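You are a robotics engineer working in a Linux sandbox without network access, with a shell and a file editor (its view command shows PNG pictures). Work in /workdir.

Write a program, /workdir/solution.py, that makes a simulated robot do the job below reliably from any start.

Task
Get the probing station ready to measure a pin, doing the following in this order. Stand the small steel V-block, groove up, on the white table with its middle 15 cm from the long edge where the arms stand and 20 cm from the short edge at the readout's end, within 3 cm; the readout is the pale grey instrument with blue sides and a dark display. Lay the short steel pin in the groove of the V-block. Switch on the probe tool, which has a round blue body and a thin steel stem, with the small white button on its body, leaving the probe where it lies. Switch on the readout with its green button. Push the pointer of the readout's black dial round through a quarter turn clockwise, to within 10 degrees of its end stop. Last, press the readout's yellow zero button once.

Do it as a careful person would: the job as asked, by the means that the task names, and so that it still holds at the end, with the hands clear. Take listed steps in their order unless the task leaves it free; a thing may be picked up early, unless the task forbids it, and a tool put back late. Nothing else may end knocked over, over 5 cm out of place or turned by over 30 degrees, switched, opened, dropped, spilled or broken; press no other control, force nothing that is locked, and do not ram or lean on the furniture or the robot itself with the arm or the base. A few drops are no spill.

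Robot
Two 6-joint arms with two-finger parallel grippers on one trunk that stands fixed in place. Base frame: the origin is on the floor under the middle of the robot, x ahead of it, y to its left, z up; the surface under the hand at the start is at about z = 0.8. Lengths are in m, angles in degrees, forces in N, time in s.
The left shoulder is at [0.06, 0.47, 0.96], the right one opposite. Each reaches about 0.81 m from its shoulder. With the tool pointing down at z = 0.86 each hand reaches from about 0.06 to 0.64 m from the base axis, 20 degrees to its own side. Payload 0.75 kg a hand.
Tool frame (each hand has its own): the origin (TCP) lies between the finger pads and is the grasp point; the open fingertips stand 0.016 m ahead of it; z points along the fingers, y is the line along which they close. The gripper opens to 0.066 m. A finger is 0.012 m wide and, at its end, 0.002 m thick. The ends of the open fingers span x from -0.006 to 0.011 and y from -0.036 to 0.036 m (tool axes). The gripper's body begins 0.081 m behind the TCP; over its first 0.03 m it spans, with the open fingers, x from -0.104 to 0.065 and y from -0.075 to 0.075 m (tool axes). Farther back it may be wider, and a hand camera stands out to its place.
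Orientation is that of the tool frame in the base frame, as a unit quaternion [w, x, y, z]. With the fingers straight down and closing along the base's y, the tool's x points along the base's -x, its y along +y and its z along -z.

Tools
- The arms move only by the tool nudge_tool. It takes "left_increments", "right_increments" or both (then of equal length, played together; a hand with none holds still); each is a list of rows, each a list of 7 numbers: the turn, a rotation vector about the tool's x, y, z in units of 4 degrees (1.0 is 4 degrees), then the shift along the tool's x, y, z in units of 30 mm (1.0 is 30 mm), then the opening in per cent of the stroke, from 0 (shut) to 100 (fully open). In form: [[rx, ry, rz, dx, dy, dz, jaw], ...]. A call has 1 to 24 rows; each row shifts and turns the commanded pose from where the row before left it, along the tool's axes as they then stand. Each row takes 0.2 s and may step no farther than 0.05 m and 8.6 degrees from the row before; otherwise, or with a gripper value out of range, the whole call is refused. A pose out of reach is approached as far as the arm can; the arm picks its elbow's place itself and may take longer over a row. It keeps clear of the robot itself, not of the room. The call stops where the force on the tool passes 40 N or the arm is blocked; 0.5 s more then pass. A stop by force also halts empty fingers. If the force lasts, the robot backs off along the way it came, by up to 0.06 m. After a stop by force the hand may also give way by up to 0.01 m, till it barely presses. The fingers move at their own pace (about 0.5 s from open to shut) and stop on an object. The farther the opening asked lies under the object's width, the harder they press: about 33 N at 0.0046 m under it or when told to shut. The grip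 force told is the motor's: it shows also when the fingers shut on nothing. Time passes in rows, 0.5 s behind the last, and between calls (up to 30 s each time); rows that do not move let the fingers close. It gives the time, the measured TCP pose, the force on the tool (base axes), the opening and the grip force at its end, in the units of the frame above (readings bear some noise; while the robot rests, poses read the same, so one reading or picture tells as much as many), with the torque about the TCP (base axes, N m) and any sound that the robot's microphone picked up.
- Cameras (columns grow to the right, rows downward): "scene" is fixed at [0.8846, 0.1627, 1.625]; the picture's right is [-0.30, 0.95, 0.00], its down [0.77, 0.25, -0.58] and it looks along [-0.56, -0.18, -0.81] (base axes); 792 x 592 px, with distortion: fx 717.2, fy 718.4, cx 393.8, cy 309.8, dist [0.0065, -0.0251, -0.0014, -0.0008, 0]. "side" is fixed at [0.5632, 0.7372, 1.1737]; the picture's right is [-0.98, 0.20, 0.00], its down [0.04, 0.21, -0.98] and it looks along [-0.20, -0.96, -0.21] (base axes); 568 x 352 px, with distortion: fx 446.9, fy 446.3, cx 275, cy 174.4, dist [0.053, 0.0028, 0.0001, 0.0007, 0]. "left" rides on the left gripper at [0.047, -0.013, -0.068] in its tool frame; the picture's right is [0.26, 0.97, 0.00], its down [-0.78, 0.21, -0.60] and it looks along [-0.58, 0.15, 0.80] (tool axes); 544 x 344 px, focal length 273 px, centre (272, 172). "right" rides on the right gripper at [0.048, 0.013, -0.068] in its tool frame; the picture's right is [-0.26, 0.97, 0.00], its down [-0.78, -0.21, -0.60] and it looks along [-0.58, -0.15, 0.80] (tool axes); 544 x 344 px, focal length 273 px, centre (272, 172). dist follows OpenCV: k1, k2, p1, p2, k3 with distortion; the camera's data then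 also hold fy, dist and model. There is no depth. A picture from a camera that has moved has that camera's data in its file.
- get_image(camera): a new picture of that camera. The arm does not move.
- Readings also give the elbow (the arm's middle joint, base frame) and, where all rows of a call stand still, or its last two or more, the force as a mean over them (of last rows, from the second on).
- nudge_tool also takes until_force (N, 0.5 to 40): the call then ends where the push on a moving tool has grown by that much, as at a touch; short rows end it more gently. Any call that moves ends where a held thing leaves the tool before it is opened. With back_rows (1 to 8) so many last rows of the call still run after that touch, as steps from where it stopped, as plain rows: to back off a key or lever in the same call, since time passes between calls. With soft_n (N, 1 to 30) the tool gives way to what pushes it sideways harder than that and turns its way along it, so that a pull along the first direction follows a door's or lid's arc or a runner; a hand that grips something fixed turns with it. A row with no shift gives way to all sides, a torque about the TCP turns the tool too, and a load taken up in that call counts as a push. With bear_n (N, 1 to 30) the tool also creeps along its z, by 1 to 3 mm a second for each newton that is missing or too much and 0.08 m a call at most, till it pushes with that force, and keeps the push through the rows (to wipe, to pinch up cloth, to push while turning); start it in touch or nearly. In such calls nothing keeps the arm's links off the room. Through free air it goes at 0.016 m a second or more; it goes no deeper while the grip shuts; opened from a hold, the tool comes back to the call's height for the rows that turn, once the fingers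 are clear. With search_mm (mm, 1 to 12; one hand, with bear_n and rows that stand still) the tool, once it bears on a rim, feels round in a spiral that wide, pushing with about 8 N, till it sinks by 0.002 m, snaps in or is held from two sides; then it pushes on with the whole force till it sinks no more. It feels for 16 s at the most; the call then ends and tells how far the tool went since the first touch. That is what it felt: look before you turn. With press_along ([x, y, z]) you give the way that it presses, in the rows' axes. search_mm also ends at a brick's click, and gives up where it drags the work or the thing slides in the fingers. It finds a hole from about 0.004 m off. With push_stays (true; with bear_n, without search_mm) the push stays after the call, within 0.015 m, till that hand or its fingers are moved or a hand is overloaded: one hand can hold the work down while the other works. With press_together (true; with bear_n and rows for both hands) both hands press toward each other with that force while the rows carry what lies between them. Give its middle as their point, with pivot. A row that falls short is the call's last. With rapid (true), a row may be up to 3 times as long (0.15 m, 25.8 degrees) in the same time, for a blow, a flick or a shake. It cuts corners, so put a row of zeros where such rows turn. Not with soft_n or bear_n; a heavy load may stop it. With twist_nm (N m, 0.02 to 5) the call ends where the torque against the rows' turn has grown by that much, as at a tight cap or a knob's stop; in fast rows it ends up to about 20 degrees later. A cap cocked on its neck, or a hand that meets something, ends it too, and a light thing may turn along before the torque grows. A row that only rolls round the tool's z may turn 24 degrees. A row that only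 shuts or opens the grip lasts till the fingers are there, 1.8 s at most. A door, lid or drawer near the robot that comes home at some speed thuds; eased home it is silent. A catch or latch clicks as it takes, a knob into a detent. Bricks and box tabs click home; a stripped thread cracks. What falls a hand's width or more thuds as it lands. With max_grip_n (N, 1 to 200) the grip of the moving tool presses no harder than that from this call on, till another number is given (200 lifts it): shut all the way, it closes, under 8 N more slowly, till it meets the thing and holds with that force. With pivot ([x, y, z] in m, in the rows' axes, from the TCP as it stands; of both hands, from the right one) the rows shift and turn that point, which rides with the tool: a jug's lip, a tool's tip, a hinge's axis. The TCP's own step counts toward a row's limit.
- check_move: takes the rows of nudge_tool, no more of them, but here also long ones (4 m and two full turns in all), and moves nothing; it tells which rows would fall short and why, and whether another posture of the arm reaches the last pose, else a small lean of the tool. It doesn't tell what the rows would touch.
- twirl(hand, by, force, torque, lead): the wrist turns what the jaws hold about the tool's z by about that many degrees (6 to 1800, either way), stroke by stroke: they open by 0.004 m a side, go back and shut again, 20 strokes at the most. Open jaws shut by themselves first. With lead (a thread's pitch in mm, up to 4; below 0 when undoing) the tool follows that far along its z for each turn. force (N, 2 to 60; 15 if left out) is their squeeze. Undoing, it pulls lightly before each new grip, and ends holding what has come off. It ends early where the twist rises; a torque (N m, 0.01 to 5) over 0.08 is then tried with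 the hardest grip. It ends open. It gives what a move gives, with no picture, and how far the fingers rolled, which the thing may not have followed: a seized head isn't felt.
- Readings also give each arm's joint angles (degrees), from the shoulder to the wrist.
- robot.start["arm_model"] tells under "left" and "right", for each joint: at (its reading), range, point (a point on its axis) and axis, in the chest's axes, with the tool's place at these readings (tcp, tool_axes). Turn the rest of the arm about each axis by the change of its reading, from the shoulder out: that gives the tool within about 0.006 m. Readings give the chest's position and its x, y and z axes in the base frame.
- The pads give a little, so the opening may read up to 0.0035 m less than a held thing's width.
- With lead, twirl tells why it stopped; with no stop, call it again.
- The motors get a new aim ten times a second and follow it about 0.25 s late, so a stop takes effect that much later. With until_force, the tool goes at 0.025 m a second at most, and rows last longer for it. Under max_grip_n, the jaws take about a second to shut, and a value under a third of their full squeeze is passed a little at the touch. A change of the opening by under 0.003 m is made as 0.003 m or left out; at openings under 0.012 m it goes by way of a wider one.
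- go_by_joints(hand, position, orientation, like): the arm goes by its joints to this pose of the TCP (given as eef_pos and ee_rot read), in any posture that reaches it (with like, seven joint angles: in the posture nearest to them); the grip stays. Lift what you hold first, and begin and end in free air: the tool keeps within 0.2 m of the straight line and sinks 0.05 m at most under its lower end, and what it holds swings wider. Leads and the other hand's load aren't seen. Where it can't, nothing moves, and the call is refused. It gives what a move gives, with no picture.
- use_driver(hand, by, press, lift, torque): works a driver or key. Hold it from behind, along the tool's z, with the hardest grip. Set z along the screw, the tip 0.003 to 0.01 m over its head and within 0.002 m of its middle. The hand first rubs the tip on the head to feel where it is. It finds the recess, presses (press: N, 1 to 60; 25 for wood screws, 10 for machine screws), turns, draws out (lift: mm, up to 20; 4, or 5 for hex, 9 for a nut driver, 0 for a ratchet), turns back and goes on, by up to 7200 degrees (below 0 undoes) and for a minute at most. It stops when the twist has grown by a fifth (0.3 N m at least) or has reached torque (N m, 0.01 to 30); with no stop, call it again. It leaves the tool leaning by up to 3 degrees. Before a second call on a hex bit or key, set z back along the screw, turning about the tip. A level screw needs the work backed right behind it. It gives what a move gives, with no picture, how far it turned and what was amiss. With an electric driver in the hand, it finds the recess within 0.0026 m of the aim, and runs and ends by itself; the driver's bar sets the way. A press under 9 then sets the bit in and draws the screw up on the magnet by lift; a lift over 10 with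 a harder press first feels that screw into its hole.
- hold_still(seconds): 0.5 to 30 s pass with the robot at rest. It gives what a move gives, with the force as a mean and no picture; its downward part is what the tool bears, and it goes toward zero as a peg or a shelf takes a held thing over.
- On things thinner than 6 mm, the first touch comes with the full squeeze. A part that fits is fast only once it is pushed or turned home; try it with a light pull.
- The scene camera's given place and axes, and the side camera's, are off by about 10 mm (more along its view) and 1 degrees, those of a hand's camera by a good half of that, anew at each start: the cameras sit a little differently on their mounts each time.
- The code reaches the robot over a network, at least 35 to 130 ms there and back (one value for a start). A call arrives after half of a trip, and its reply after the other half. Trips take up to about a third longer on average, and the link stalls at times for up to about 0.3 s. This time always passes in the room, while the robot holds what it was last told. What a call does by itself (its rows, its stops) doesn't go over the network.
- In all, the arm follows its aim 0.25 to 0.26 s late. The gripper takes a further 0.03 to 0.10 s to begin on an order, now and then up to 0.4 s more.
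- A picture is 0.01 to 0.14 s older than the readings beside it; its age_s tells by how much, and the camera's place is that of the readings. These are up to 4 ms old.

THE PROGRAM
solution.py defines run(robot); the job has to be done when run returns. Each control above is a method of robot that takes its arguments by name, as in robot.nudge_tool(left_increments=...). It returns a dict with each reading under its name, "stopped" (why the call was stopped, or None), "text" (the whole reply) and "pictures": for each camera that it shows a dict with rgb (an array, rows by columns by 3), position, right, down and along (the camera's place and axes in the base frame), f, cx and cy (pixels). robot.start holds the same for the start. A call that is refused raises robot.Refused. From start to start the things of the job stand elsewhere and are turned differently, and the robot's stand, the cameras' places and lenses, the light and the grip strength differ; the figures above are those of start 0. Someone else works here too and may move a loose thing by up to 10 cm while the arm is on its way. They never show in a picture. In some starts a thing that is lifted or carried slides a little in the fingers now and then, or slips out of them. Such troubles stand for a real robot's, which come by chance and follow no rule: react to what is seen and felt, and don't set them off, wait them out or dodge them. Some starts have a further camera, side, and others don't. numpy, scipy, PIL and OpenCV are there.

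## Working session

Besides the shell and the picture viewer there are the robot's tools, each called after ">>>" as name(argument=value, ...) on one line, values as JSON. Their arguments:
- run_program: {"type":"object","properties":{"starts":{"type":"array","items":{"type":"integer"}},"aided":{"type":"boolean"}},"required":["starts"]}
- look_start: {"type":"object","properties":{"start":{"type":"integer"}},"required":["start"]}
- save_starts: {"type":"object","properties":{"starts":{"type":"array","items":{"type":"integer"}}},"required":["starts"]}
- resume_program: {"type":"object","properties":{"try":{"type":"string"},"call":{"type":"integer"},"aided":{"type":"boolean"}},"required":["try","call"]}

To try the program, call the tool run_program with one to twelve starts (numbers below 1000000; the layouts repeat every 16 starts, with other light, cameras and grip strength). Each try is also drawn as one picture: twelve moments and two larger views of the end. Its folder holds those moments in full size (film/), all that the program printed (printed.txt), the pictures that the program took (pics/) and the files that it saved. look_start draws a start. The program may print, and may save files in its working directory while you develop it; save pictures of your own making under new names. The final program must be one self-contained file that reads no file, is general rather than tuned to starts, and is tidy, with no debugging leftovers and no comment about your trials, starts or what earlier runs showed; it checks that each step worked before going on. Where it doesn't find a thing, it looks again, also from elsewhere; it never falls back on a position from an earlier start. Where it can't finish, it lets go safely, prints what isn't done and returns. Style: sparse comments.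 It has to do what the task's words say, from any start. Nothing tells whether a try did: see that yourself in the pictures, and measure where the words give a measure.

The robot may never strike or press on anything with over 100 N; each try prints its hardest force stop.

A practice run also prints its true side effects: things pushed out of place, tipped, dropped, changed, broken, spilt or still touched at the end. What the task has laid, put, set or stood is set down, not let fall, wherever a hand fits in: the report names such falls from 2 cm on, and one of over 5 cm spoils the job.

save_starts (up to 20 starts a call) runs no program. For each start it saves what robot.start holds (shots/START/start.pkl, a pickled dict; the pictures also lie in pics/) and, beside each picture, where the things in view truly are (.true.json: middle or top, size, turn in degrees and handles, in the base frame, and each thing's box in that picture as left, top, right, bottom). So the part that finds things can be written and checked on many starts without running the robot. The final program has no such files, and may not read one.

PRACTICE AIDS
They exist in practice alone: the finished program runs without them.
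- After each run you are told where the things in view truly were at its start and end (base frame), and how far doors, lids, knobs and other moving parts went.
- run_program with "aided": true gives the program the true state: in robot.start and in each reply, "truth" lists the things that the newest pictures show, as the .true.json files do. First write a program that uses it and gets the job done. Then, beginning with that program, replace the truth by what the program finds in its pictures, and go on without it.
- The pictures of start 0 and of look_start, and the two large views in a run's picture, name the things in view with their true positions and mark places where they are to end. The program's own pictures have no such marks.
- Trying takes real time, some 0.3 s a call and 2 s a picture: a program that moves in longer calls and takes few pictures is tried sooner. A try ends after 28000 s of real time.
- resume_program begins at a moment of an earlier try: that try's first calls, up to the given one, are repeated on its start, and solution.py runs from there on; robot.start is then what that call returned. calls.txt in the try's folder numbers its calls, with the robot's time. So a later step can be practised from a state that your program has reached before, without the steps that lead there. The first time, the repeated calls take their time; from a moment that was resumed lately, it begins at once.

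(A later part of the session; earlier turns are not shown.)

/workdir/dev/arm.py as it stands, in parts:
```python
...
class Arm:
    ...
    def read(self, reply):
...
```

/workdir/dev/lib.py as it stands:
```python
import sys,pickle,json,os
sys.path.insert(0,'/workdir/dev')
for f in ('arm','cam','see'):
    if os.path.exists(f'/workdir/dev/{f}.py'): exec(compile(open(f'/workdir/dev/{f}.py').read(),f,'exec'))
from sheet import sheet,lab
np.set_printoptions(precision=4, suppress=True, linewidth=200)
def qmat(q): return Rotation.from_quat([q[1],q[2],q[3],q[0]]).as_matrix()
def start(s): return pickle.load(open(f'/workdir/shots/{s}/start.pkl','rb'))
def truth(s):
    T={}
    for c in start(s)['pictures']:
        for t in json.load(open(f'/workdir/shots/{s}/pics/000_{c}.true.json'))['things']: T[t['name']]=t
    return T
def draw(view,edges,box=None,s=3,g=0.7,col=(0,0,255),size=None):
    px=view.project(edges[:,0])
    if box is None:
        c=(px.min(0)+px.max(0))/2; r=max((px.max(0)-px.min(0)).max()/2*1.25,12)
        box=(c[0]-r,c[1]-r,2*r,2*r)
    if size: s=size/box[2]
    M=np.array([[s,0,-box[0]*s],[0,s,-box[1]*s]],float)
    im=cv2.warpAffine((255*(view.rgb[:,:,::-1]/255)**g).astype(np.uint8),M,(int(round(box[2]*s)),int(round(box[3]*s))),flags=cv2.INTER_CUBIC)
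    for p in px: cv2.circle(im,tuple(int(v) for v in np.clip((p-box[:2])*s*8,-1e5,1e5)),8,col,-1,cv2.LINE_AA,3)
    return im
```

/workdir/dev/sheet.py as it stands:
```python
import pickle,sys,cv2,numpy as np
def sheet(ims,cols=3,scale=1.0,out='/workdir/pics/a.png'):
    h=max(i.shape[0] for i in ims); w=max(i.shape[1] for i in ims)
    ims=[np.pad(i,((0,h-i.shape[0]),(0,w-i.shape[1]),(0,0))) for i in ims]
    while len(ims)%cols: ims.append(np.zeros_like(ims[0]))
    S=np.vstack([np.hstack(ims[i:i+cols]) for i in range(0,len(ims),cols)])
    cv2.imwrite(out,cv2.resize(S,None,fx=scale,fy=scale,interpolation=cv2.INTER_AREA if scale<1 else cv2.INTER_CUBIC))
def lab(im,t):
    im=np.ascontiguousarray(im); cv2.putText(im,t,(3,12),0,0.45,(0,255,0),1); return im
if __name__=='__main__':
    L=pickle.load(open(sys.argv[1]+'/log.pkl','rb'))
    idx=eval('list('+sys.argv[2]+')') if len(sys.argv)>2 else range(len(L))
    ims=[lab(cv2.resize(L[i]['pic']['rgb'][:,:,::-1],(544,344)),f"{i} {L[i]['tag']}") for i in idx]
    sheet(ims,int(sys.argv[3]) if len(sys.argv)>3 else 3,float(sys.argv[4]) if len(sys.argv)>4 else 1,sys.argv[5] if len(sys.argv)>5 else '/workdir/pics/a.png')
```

View /workdir/start0/pics/000_scene.png

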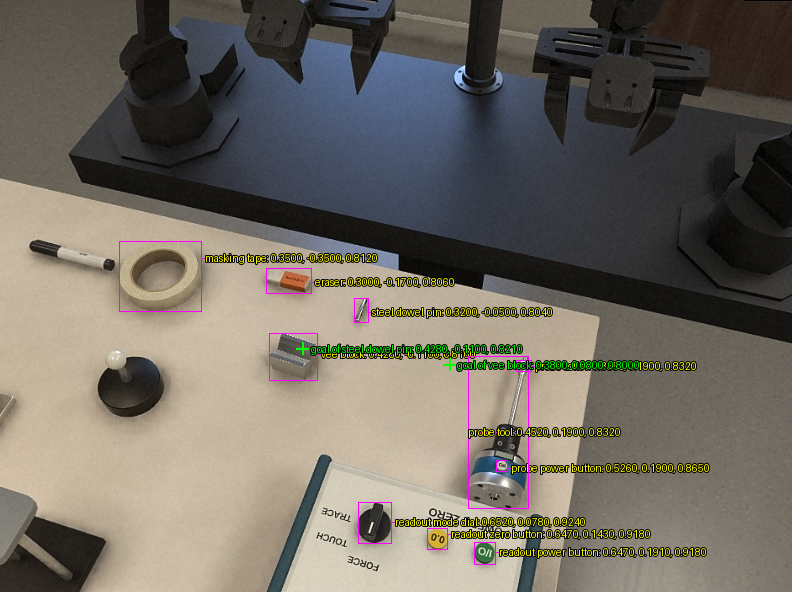

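```bash
cd /workdir; cat > /tmp/s1.py <<'E'
exec(open('/workdir/dev/lib.py').read())
ims=[lab(start(s)['pictures']['scene']['rgb'][:,:,::-1],str(s)) for s in range(16)]
sheet(ims,4,0.6,'/workdir/pics/a.png')
for s in range(16):
    T=truth(s); st=start(s)
    f=lambda n:(np.round(T[n].get('centre',T[n].get('top')),3),round(T[n].get('yaw',0))) if n in T else None
    print(s,f('vee block'),f('steel dowel pin'),f('probe power button'),f('readout mode dial'),np.round(st['pictures']['scene']['position'],2),st['pictures']['scene']['rgb'].shape, st['pictures']['left']['rgb'].shape, st['pictures']['left']['f'])
print(json.dumps(truth(0),indent=0)[:200])
for k,v in truth(0).items(): print(v)
E
python3 /tmp/s1.py; python3 dev/sheet.py runs/005_start0 'range(30)' 5 0.7 /workdir/pics/b.png
```

```text
0 (array([ 0.428, -0.11 ,  0.816]), 175) (array([ 0.32 , -0.05 ,  0.804]), -90) (array([0.526, 0.19 , 0.865]), 0) (array([0.652, 0.078, 0.924]), 0) [0.88 0.16 1.62] (592, 792, 3) (344, 544, 3) 273.2
1 (array([ 0.422, -0.137,  0.816]), 45) (array([ 0.32 , -0.1  ,  0.804]), -90) (array([0.527, 0.14 , 0.865]), 0) (array([0.652, 0.028, 0.924]), 0) [0.69 0.52 1.45] (592, 792, 3) (344, 544, 3) 273.2
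2 (array([0.494, 0.024, 0.816]), -4) (array([ 0.32 , -0.05 ,  0.804]), -90) (array([0.526, 0.19 , 0.865]), 0) (array([0.652, 0.078, 0.924]), 0) [0.74 0.32 1.65] (592, 792, 3) (344, 544, 3) 273.2
3 (array([ 0.385, -0.041,  0.816]), -91) (array([ 0.32 , -0.05 ,  0.804]), -90) (array([0.527, 0.19 , 0.865]), 0) (array([0.652, 0.078, 0.924]), 0) [ 0.9  -0.23  1.63] (592, 792, 3) (344, 544, 3) 273.2
4 (array([ 0.411, -0.122,  0.816]), 148) (array([ 0.32 , -0.05 ,  0.804]), -90) (array([0.526, 0.19 , 0.865]), 0) (array([0.652, 0.078, 0.924]), 0) [0.68 0.51 1.51] (592, 792, 3) (344, 544, 3) 273.2
5 (array([0.58 , 0.054, 0.816]), -97) (array([ 0.544, -0.092,  0.804]), -45) (array([0.521, 0.224, 0.865]), 0) (array([0.689, 0.233, 0.924]), 0) [0.98 0.16 1.68] (592, 792, 3) (344, 544, 3) 273.2
6 (array([ 0.486, -0.088,  0.816]), 137) (array([ 0.32 , -0.05 ,  0.804]), -90) (array([0.526, 0.19 , 0.865]), 0) (array([0.652, 0.078, 0.924]), 0) [ 0.63 -0.65  1.67] (592, 792, 3) (344, 544, 3) 273.2
7 (array([ 0.647, -0.059,  0.816]), -36) (array([ 0.544, -0.092,  0.804]), -45) (array([0.521, 0.224, 0.865]), 0) (array([0.689, 0.233, 0.924]), 0) [ 0.98 -0.28  1.69] (592, 792, 3) (344, 544, 3) 273.2
8 (array([0.454, 0.001, 0.816]), -144) (array([ 0.32 , -0.05 ,  0.804]), -90) (array([0.526, 0.19 , 0.865]), 0) (array([0.652, 0.078, 0.924]), 0) [ 0.33 -0.66  1.71] (592, 792, 3) (344, 544, 3) 273.2
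9 (array([ 0.498, -0.091,  0.816]), 155) (array([ 0.32 , -0.05 ,  0.804]), -90) (array([0.527, 0.19 , 0.865]), 0) (array([0.652, 0.078, 0.924]), 0) [ 0.97 -0.01  1.58] (592, 792, 3) (344, 544, 3) 273.2
10 (array([ 0.429, -0.053,  0.816]), -85) (array([0.37 , 0.   , 0.804]), -90) (array([0.576, 0.24 , 0.865]), 0) (array([0.702, 0.128, 0.924]), 0) [ 1.15 -0.25  2.02] (592, 792, 3) (344, 544, 3) 273.2
11 (array([ 0.476, -0.017,  0.816]), 15) (array([ 0.32 , -0.05 ,  0.804]), -90) (array([0.526, 0.19 , 0.865]), 0) (array([0.652, 0.078, 0.924]), 0) [ 0.94 -0.1   1.69] (592, 792, 3) (344, 544, 3) 273.2
12 (array([ 0.522, -0.111,  0.816]), 136) (array([0.37 , 0.   , 0.804]), -90) (array([0.576, 0.24 , 0.865]), 0) (array([0.702, 0.128, 0.924]), 0) [ 0.76 -0.79  1.49] (592, 792, 3) (344, 544, 3) 273.2
13 (array([ 0.437, -0.112,  0.816]), -113) (array([0.32 , 0.   , 0.804]), -90) (array([0.526, 0.24 , 0.865]), 0) (array([0.652, 0.128, 0.924]), 0) [0.92 0.44 1.46] (592, 792, 3) (344, 544, 3) 273.2
14 (array([ 0.46 , -0.142,  0.816]), 160) (array([ 0.32 , -0.05 ,  0.804]), -90) (array([0.526, 0.19 , 0.865]), 0) (array([0.652, 0.078, 0.924]), 0) [ 1.19 -0.11  1.93] (592, 792, 3) (344, 544, 3) 273.2
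15 (array([ 0.408, -0.026,  0.816]), -132) (array([ 0.32 , -0.05 ,  0.804]), -90) (array([0.526, 0.19 , 0.865]), 0) (array([0.652, 0.078, 0.924]), 0) [ 1.02 -0.2   1.5 ] (592, 792, 3) (344, 544, 3) 273.2
{
"vee block": {
"name": "vee block",
"centre": [
0.428,
-0.11,
0.816
],
"size": [
0.04,
0.05,
0.032
],
"yaw": 175.0,
"tilt": 0,
"foot_top_z": [
0.8,
0.832
],
"box": [
247,
246,
269,
271
]
},
"table r
{'name': 'vee block', 'centre': [0.428, -0.11, 0.816], 'size': [0.04, 0.05, 0.032], 'yaw': 175.0, 'tilt': 0, 'foot_top_z': [0.8, 0.832], 'box': [247, 246, 269, 271]}
{'name': 'table readout end', 'top': [0.38, -0.08, 0.8], 'size': [0.4, 0.22], 'yaw': -90.0}
{'name': 'steel dowel pin', 'centre': [0.32, -0.05, 0.804], 'size': [0.008, 0.008, 0.04], 'yaw': -90.0, 'tilt': 90, 'foot_top_z': [0.799, 0.808], 'box': [307, 269, 327, 275]}
{'name': 'probe power button', 'centre': [0.526, 0.19, 0.865], 'handles': [[0.526, 0.19, 0.867]], 'moves': 'slides', 'axis': [0.0, 0.0, -1.0], 'now': -0.0, 'shut_open': [0.0, 0.002], 'box': [217, 313, 226, 320]}
{'name': 'readout power button', 'centre': [0.647, 0.191, 0.918], 'handles': [[0.647, 0.191, 0.92]], 'moves': 'slides', 'axis': [0.0, 0.0, -1.0], 'now': -0.0, 'shut_open': [0.0, 0.002], 'box': [115, 284, 133, 295]}
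{'name': 'readout mode dial', 'centre': [0.652, 0.078, 0.924], 'handles': [[0.652, 0.078, 0.929]], 'moves': 'turns', 'axis': [0.0, 0.0, -1.0], 'pivot': [0.652, 0.078, 0.915], 'now': 0.0, 'shut_open': [0.0, 90.0], 'box': [116, 241, 142, 261]}
{'name': 'readout zero button', 'centre': [0.647, 0.143, 0.918], 'handles': [[0.647, 0.143, 0.92]], 'moves': 'slides', 'axis': [0.0, 0.0, -1.0], 'now': -0.0, 'shut_open': [0.0, 0.002], 'box': [120, 269, 136, 278]}
{'name': 'probe roller', 'centre': [0.365, 0.19, 0.832], 'moves': 'turns', 'axis': [1.0, 0.0, 0.0], 'pivot': [0.365, 0.19, 0.832], 'now': -0.0, 'shut_open': [0.0, 360.0], 'box': [333, 320, 341, 333]}
{'name': 'eraser', 'centre': [0.3, -0.17, 0.806], 'size': [0.062, 0.022, 0.012], 'yaw': -90.0, 'tilt': 0, 'foot_top_z': [0.8, 0.812], 'box': [302, 241, 319, 255]}
{'name': 'probe tool', 'centre': [0.452, 0.19, 0.832], 'size': [0.063, 0.064, 0.203], 'yaw': -90.0, 'tilt': 90, 'foot_top_z': [0.8, 0.864], 'box': [203, 311, 348, 353]}
{'name': 'masking tape', 'centre': [0.35, -0.35, 0.812], 'size': [0.112, 0.112, 0.025], 'yaw': -90.0, 'tilt': 0, 'foot_top_z': [0.8, 0.825], 'box': [250, 211, 294, 233]}
```

View /workdir/pics/a.png

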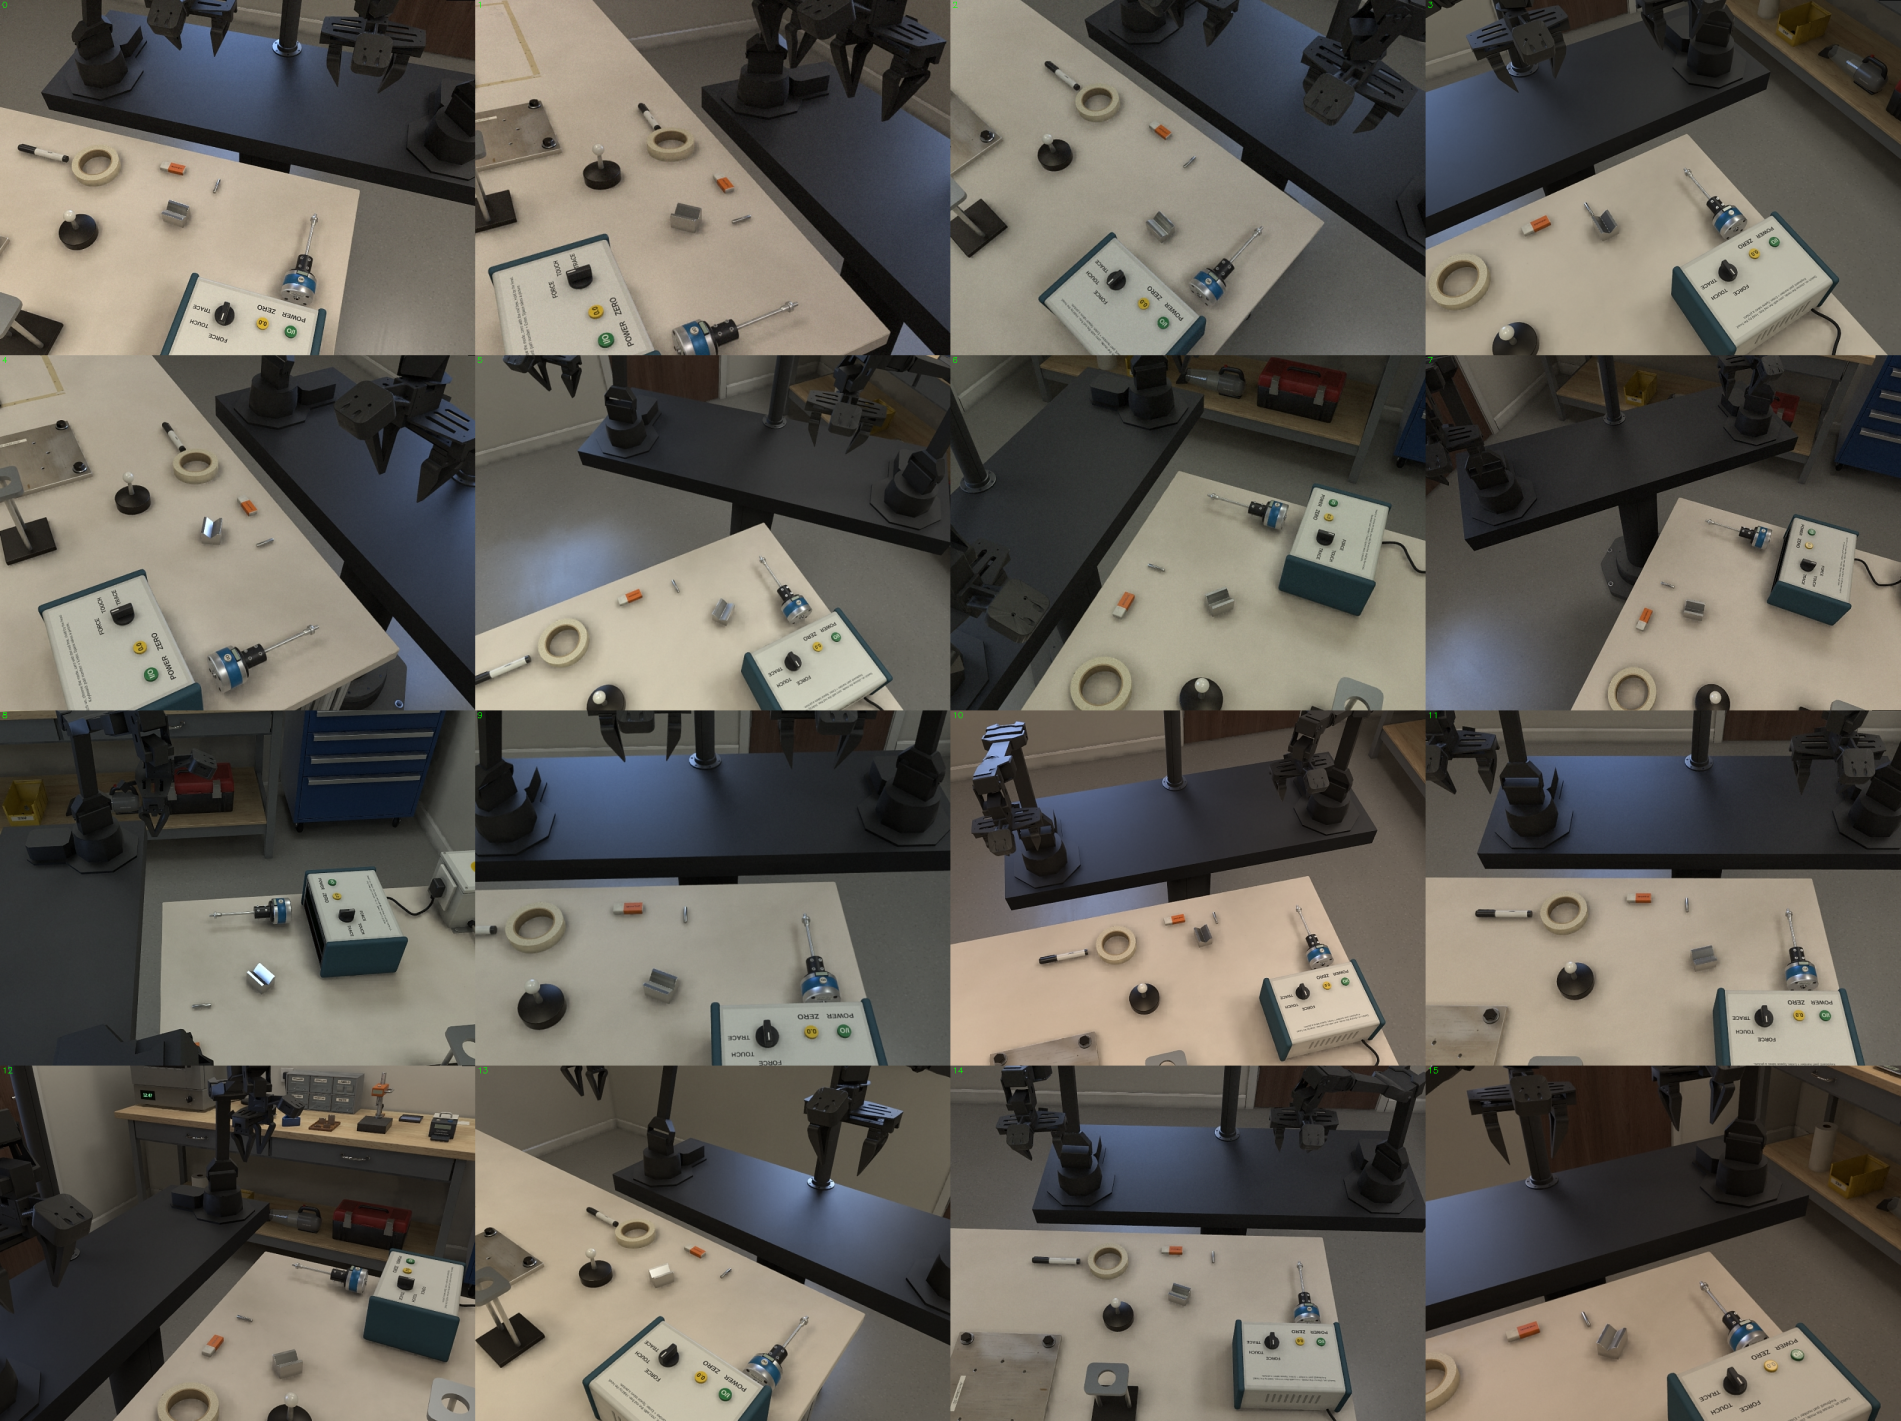

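View /workdir/pics/b.png

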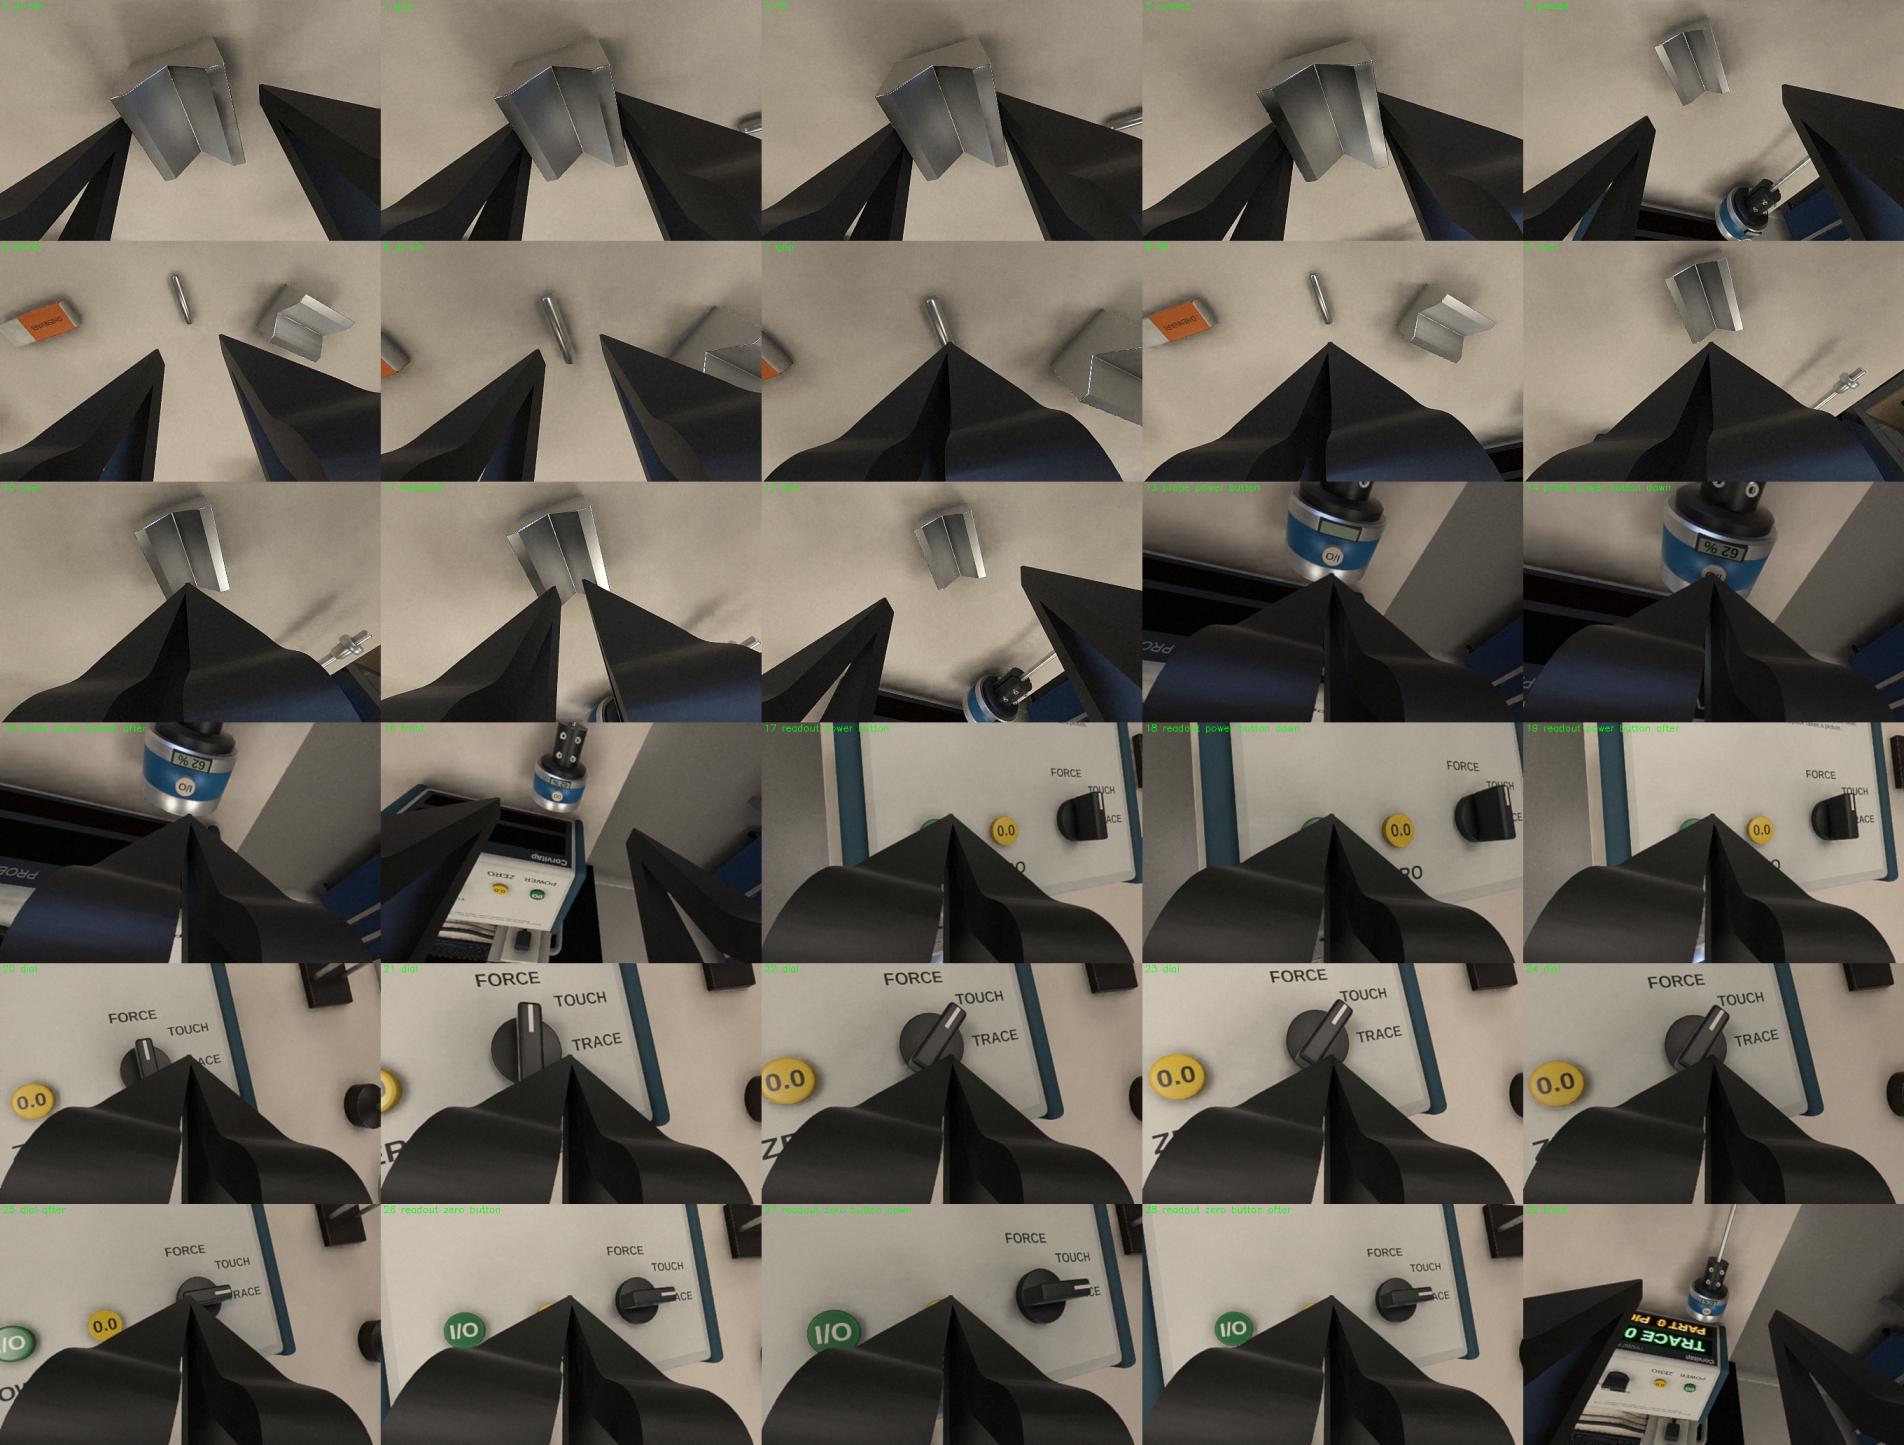

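```bash
cd /workdir; cut -c1-210 runs/005_start0/printed.txt | head -90; ls runs/005_start0 runs/005_start0/film
```

```text
at blk right p [ 0.4284 -0.1046  0.8256] err [-0.9  1.4  1.6] q [ 44.8  41.6  72.   -0.2  66.4 -40.4] F [5.5 4.3 6.3] op 0.066  []
grip right p [ 0.4282 -0.1051  0.8252] err [-1.1  0.9  1.2] q [ 44.8  41.7  71.9  -0.2  66.6 -40.6] F [ 7.1  7.4 10.1] op 0.0399  []
lift right p [ 0.4264 -0.1092  0.8326] err [-2.9 -3.2 -9.4] q [ 44.6  41.   71.6   0.   68.7 -40.9] F [ -1.5  -0.5 -14.7] op 0.0398  []
carried right p [0.3799 0.0311 0.827 ] err [ -2.9 -51.8 -15. ] q [57.4 67.4 21.4  0.2 92.7  4.2] F [-12.4 -17.5  -3.3] op 0.0398 stopped in row 17 (right hand): the force on the tool passed its limit at 40 N (t
down right p [0.3751 0.0345 0.8243] err [ -7.7 -48.4  -5.7] q [58.  65.9 24.8  0.1 90.2  7.4] F [-19.8 -30.   -3.1] op 0.0398 stopped in row 8 (right hand): the force on the tool passed its limit at 40 N (the r
down right p [0.3738 0.0359 0.8239] err [ -9.  -47.   -2.1] q [58.2 66.4 24.1  0.1 90.5  8.3] F [-18.8 -29.6  -4.1] op 0.0398 stopped in row 5 (right hand): the force on the tool passed its limit at 40 N (the r
down right p [0.3698 0.0405 0.8228] err [-13.  -42.4  -0.2] q [58.8 66.1 24.7 -0.  89.5 10.8] F [-10.1 -16.4  -2.3] op 0.0398 stopped in row 8 (right hand): the force on the tool passed its limit at 40 N (the r
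down right p [0.3693 0.041  0.8229] err [-13.5 -41.9   2.9] q [58.9 66.  25.  -0.1 89.3 10.8] F [11.2 18.4  3.1] op 0.0398 stopped in row 5 (right hand): the force on the tool passed its limit at 40 N (the read
open right p [0.3692 0.0411 0.822 ] err [-13.6 -41.8  -2. ] q [58.9 66.5 24.1 -0.1 89.8 10.8] F [10.6 17.6  1.4] op 0.0658  ['stops so far: 5, the hardest at 40 N']
up right p [0.36   0.0465 0.9   ] err [-22.8 -36.4  16. ] q [59.9 60.7 20.7  0.  95.7 13.9] F [-3.3 -7.1 -6.6] op 0.0658  ['stops so far: 5, the hardest at 40 N']
{'name': 'vee block', 'centre': [0.365, 0.037, 0.816], 'size': [0.04, 0.05, 0.032], 'yaw': 137.0, 'tilt': 0, 'foot_top_z': [0.8, 0.832]}
down right p [ 0.3278 -0.0466  0.8389] err [ 1.8  3.4 16.9] q [57.7 36.  79.6  0.1 62.7 57.4] F [-2.6 -3.8  5.2] op 0.0298  ['stops so far: 5, the hardest at 40 N']
down right p [ 0.328  -0.0462  0.8357] err [ 2.   3.8 16.7] q [57.6 36.2 79.8  0.2 62.  57.4] F [-0.5 -2.1  5. ] op 0.0298  ['stops so far: 5, the hardest at 40 N']
down right p [ 0.328  -0.0468  0.8324] err [ 2.   3.2 15.4] q [57.6 36.6 79.8  0.1 62.1 57.3] F [-4.7 -7.8  4.1] op 0.0298  ['stops so far: 5, the hardest at 40 N']
down right p [ 0.3292 -0.0461  0.8308] err [ 3.2  3.9 15.8] q [57.6 36.6 80.1  0.1 61.1 57.4] F [2.5 4.2 6. ] op 0.0298  ['stops so far: 5, the hardest at 40 N']
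grip right p [ 0.3286 -0.0473  0.8292] err [ 2.6  2.7 10.2] q [57.6 36.9 79.9 -0.1 61.7 57.5] F [-6.3 -9.7  1.3] op 0.0  ['stops so far: 5, the hardest at 40 N']
lift right p [ 0.3281 -0.0461  0.8903] err [ 2.1  3.9 21.3] q [57.7 31.7 76.7  0.2 69.2 57.3] F [ 0.   1.  -9.3] op 0.0  ['stops so far: 5, the hardest at 40 N']
{'name': 'vee block', 'centre': [0.365, 0.037, 0.816], 'size': [0.04, 0.05, 0.032], 'yaw': 137.0, 'tilt': 0, 'foot_top_z': [0.8, 0.832]} {'name': 'steel dowel pin', 'centre': [0.32, -0.05, 0.804], 'size': [0.00
down right p [0.371  0.0418 0.8399] err [ 1.5  1.2 -5.1] q [58.7 65.1 23.6  0.  90.8 12.8] F [1.3 2.8 1.3] op 0.0  ['stops so far: 5, the hardest at 40 N']
down right p [0.3696 0.0406 0.842 ] err [ 0.1  0.  -1. ] q [58.8 65.6 22.1  0.1 92.4 12.8] F [12.7 20.2  0.2] op 0.0  ['stops so far: 5, the hardest at 40 N']
down right p [0.3708 0.044  0.8481] err [1.3 3.4 7.1] q [58.9 64.3 23.6 -0.  90.8 12.9] F [20.2 32.5 -2.3] op 0.0  ['stops so far: 5, the hardest at 40 N']
down right p [0.3692 0.0386 0.8432] err [-0.3 -2.   4.2] q [58.8 65.7 21.8 -0.1 93.3 12.8] F [-16.1 -25.9  -0.6] op 0.0  ['stops so far: 5, the hardest at 40 N']
back right p [0.3717 0.0435 0.848 ] err [2.2 2.9 7. ] q [58.7 65.2 21.9  0.  91.9 12.7] F [-2.6 -5.1 -7.1] op 0.0  ['stops so far: 5, the hardest at 40 N']
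open right p [0.3726 0.0452 0.8553] err [ 3.1  4.6 14.3] q [58.7 64.4 22.   0.1 91.6 12.6] F [ -7.6 -11.3  -6.3] op 0.013  ['stops so far: 5, the hardest at 40 N']
{'name': 'vee block', 'centre': [0.365, 0.037, 0.816], 'size': [0.04, 0.05, 0.032], 'yaw': 137.0, 'tilt': 0, 'foot_top_z': [0.8, 0.832]} {'name': 'steel dowel pin', 'centre': [0.32, -0.05, 0.804], 'size': [0.00
probe power button 2.0 left p [0.5321 0.1895 0.8871] err [ 0.5 -0.5  3.7] q [31.7 40.5 61.8 -2.7 73.2 32. ] F [ 23.2 -13.9  -0.1] op 0.0  ['stops so far: 5, the hardest at 40 N']
    now -0.0 108.6
probe power button 0.5 left p [0.5313 0.1902 0.8835] err [-0.3  0.2  0.1] q [31.7 40.6 62.2 -3.  73.  32.2] F [-4.3  2.3  3.9] op 0.0  ['stops so far: 5, the hardest at 40 N']
    now 0.0002 110.0
probe power button -1.0 left p [0.5312 0.1904 0.8833] err [-0.4  0.4 -0.1] q [31.7 40.7 62.1 -2.9 73.1 32.2] F [-6.9  2.9  3.9] op 0.0  ['stops so far: 5, the hardest at 40 N']
    now 0.0007 111.2
probe power button -2.5 left p [0.5312 0.1906 0.882 ] err [-0.4  0.6 -1.4] q [31.6 40.8 62.3 -2.8 72.9 32.1] F [-8.6  3.8  5.1] op 0.0  ['heard: click', 'stops so far: 5, the hardest at 40 N']
    now 0.002 112.6
probe power button -4.0 left p [0.5316 0.1892 0.8815] err [ 0.  -0.8 -1.9] q [31.6 40.9 62.1 -2.5 72.7 32.1] F [10.3 -8.4 12.7] op 0.0  ['stops so far: 5, the hardest at 40 N']
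    now 0.002 113.9
probe power button -5.5 left p [0.5316 0.1888 0.8815] err [ 0.  -1.2 -1.9] q [31.6 40.8 62.3 -2.4 72.5 32. ] F [ 9.3 -7.2 13.1] op 0.0  ['stops so far: 5, the hardest at 40 N']
    now 0.002 115.3
probe power button -7.0 left p [0.5314 0.1874 0.8817] err [-0.2 -2.6 -1.7] q [31.8 40.5 62.8 -2.5 71.8 32.1] F [ 16.6 -10.7  15.3] op 0.0  ['stops so far: 5, the hardest at 40 N']
    now 0.002 116.9
probe power button -8.5 left p [0.5313 0.1879 0.8818] err [-0.3 -2.1 -1.6] q [31.8 40.4 63.1 -2.6 71.6 32.2] F [ 3.6 -3.7 10.3] op 0.0  ['stops so far: 5, the hardest at 40 N']
    now 0.002 118.7
probe power button -10.0 left p [0.5315 0.1887 0.8816] err [-0.1 -1.3 -1.8] q [31.7 40.4 62.9 -2.6 71.7 32. ] F [-15.8   9.    5.9] op 0.0  ['stops so far: 5, the hardest at 40 N']
    now 0.002 120.7
off left p [0.5311 0.1917 0.9136] err [-0.5  1.7 30.2] q [31.5 38.9 59.4 -2.7 77.3 32. ] F [-2.3  0.4 -9.2] op 0.0  ['stops so far: 5, the hardest at 40 N']
readout power button 2.0 left p [0.6391 0.195  0.9335] err [-0.9 -0.7  2. ] q [  25.4   34.4   74.2   -0.    27.6 -167.7] F [-15.    8.2   1.3] op 0.0  ['stops so far: 5, the hardest at 40 N']
    now 0.0005 148.6
readout power button 0.5 left p [0.6395 0.1954 0.9325] err [-0.5 -0.3  1. ] q [  25.4   34.4   74.5   -0.2   27.1 -167.5] F [ 3.6 -2.9  7.7] op 0.0  ['heard: click', 'stops so far: 5, the hardest at 40 N']
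    now 0.0016 149.8
readout power button -1.0 left p [0.6399 0.1953 0.9313] err [-0.1 -0.4 -0.2] q [  25.3   34.5   74.8    0.3   26.5 -168.1] F [ 2.9 -2.9  8.7] op 0.0  ['stops so far: 5, the hardest at 40 N']
    now 0.002 151.2
readout power button -2.5 left p [0.64   0.1953 0.9313] err [ 0.  -0.4 -0.2] q [  25.3   34.5   74.7    0.    26.5 -167.9] F [-3.7  1.3  6.6] op 0.0  ['stops so far: 5, the hardest at 40 N']
    now 0.002 152.6
readout power button -4.0 left p [0.64   0.1953 0.9313] err [ 0.  -0.4 -0.2] q [  25.4   34.5   74.8   -0.1   26.4 -168. ] F [-9.5  5.5  7.4] op 0.0  ['stops so far: 5, the hardest at 40 N']
    now 0.002 153.9
readout power button -5.5 left p [0.6407 0.1948 0.9315] err [ 0.7 -0.9 -0. ] q [  25.4   34.5   74.9   -0.2   25.9 -168. ] F [ 5.  -3.6 11.1] op 0.0  ['stops so far: 5, the hardest at 40 N']
    now 0.002 155.5
readout power button -7.0 left p [0.6407 0.1948 0.9315] err [ 0.7 -0.9 -0. ] q [  25.5   34.5   75.    -0.8   25.8 -167.2] F [ 4.9 -2.8 11.8] op 0.0  ['stops so far: 5, the hardest at 40 N']
    now 0.002 157.3
readout power button -8.5 left p [0.6407 0.1949 0.9315] err [ 0.7 -0.8 -0. ] q [  25.3   34.5   75.    -0.1   25.7 -167.6] F [-3.1  0.3 10. ] op 0.0  ['stops so far: 5, the hardest at 40 N']
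    now 0.002 159.3
readout power button -10.0 left p [0.6417 0.1947 0.9312] err [ 1.7 -1.  -0.3] q [  25.3   34.6   75.3    0.5   24.9 -168.3] F [ 6.2 -3.6 14.2] op 0.0  ['stops so far: 5, the hardest at 40 N']
    now 0.002 161.5
off left p [0.638  0.1963 0.9567] err [-2.   0.6 25.2] q [  25.4   32.7   72.4   -0.6   31.3 -167.1] F [ 0.  -1.5 -9.6] op 0.0  ['stops so far: 5, the hardest at 40 N']
dial left p [0.6311 0.0698 0.9339] err [-3.5  0.6 -2.1] q [  35.3   48.1   48.9   -1.7   40.  -165.6] F [-0.1 -4.1 -7. ] op 0.0  ['stops so far: 5, the hardest at 40 N']
dial 225 left p [0.6313 0.0718 0.9344] err [-2.4 -3.1 -1.6] q [  35.1   47.4   50.3   -1.4   38.7 -165.5] F [ 15.4 -16.8  -2.8] op 0.0  ['stops so far: 5, the hardest at 40 N']
    now 17.3
dial 213 left p [0.6336 0.0795 0.9354] err [ 1.7  2.4 -0.6] q [  34.5   46.3   52.5   -1.6   37.  -165.5] F [ 19.6 -14.1  -3. ] op 0.0  ['heard: click', 'stops so far: 5, the hardest at 40 N']
    now 45.7
dial 201 left p [0.6318 0.0817 0.9355] err [ 1.3  2.  -0.5] q [  34.4   45.7   53.5   -1.5   36.9 -165.8] F [ 26.  -18.7  -1.2] op 0.0  ['stops so far: 5, the hardest at 40 N']
    now 45.8
dial 189 left p [0.6295 0.0828 0.9353] err [-0.3  0.2 -0.7] q [  34.5   44.9   55.    -1.7   36.  -166. ] F [ 28.4 -18.6  -0.1] op 0.0  ['stops so far: 5, the hardest at 40 N']
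    now 45.7
dial 177 left p [0.6287 0.0851 0.9355] err [-0.9 -0.4 -0.5] q [  34.3   44.3   56.1   -1.2   35.4 -166.6] F [ 25.6 -20.4  -0.1] op 0.0  ['stops so far: 5, the hardest at 40 N']
    now 46.0
dial 165 left p [0.6283 0.086  0.9359] err [-1.8 -2.4 -0.1] q [  34.2   44.2   56.1   -1.    35.7 -166.8] F [ 1.5 -6.  -7.1] op 0.0  ['stops so far: 5, the hardest at 40 N']
    now 46.3
dial 153 left p [0.6279 0.0867 0.9362] err [-3.2 -4.4  0.2] q [  34.1   43.9   56.7   -0.4   35.2 -167.5] F [ 25.8 -22.5  -0.3] op 0.0  ['stops so far: 5, the hardest at 40 N']
    now 47.3
dial 141 left p [0.6284 0.0872 0.9369] err [-4.3 -6.4  0.9] q [  33.8   43.9   56.7    0.7   35.2 -168.5] F [-22.4   8.4   1.7] op 0.0  ['stops so far: 5, the hardest at 40 N']
    now 47.6
dial 129 left p [0.6289 0.0868 0.9371] err [-5.9 -8.8  1.1] q [  33.8   44.2   55.9    0.9   35.9 -168.3] F [-33.9  13.9  -0.9] op 0.0  ['stops so far: 5, the hardest at 40 N']
    now 48.1
dial 117 left p [0.6304 0.0857 0.9379] err [ -6.9 -11.5   1.9] q [  33.8   44.5   55.4    1.1   35.8 -169.1] F [-26.2   8.    0.9] op 0.0  ['stops so far: 5, the hardest at 40 N']
    now 46.0
dial 105 left p [0.6315 0.085  0.9386] err [ -8.5 -13.3   2.6] q [  33.8   44.9   54.3    0.8   36.7 -169.2] F [-29.9  11.5   0.3] op 0.0  ['stops so far: 5, the hardest at 40 N']
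    now 46.0
readout zero button 2.0 left p [0.6412 0.1489 0.9335] err [0.9 0.5 2. ] q [  28.9   39.1   66.1    0.2   30.7 -168.2] F [ 6.1 -2.5  6.1] op 0.0  ['stops so far: 5, the hardest at 40 N']
    now 0.0004 222.4
readout zero button 0.5 left p [0.6412 0.1489 0.9331] err [0.9 0.5 1.6] q [  28.9   39.1   66.1    0.2   30.7 -168.2] F [-0.5  1.3  5.6] op 0.0  ['stops so far: 5, the hardest at 40 N']
    now 0.0008 223.6
runs/005_start0:
calls.txt
film
film.png
log.pkl
pics
printed.txt
solution.py

runs/005_start0/film:
00_0s.png
01_17s.png
02_34s.png
03_56s.png
04_72s.png
05_90s.png
06_107s.png
07_127s.png
08_153s.png
09_193s.png
10_228s.png
11_245s.png
```

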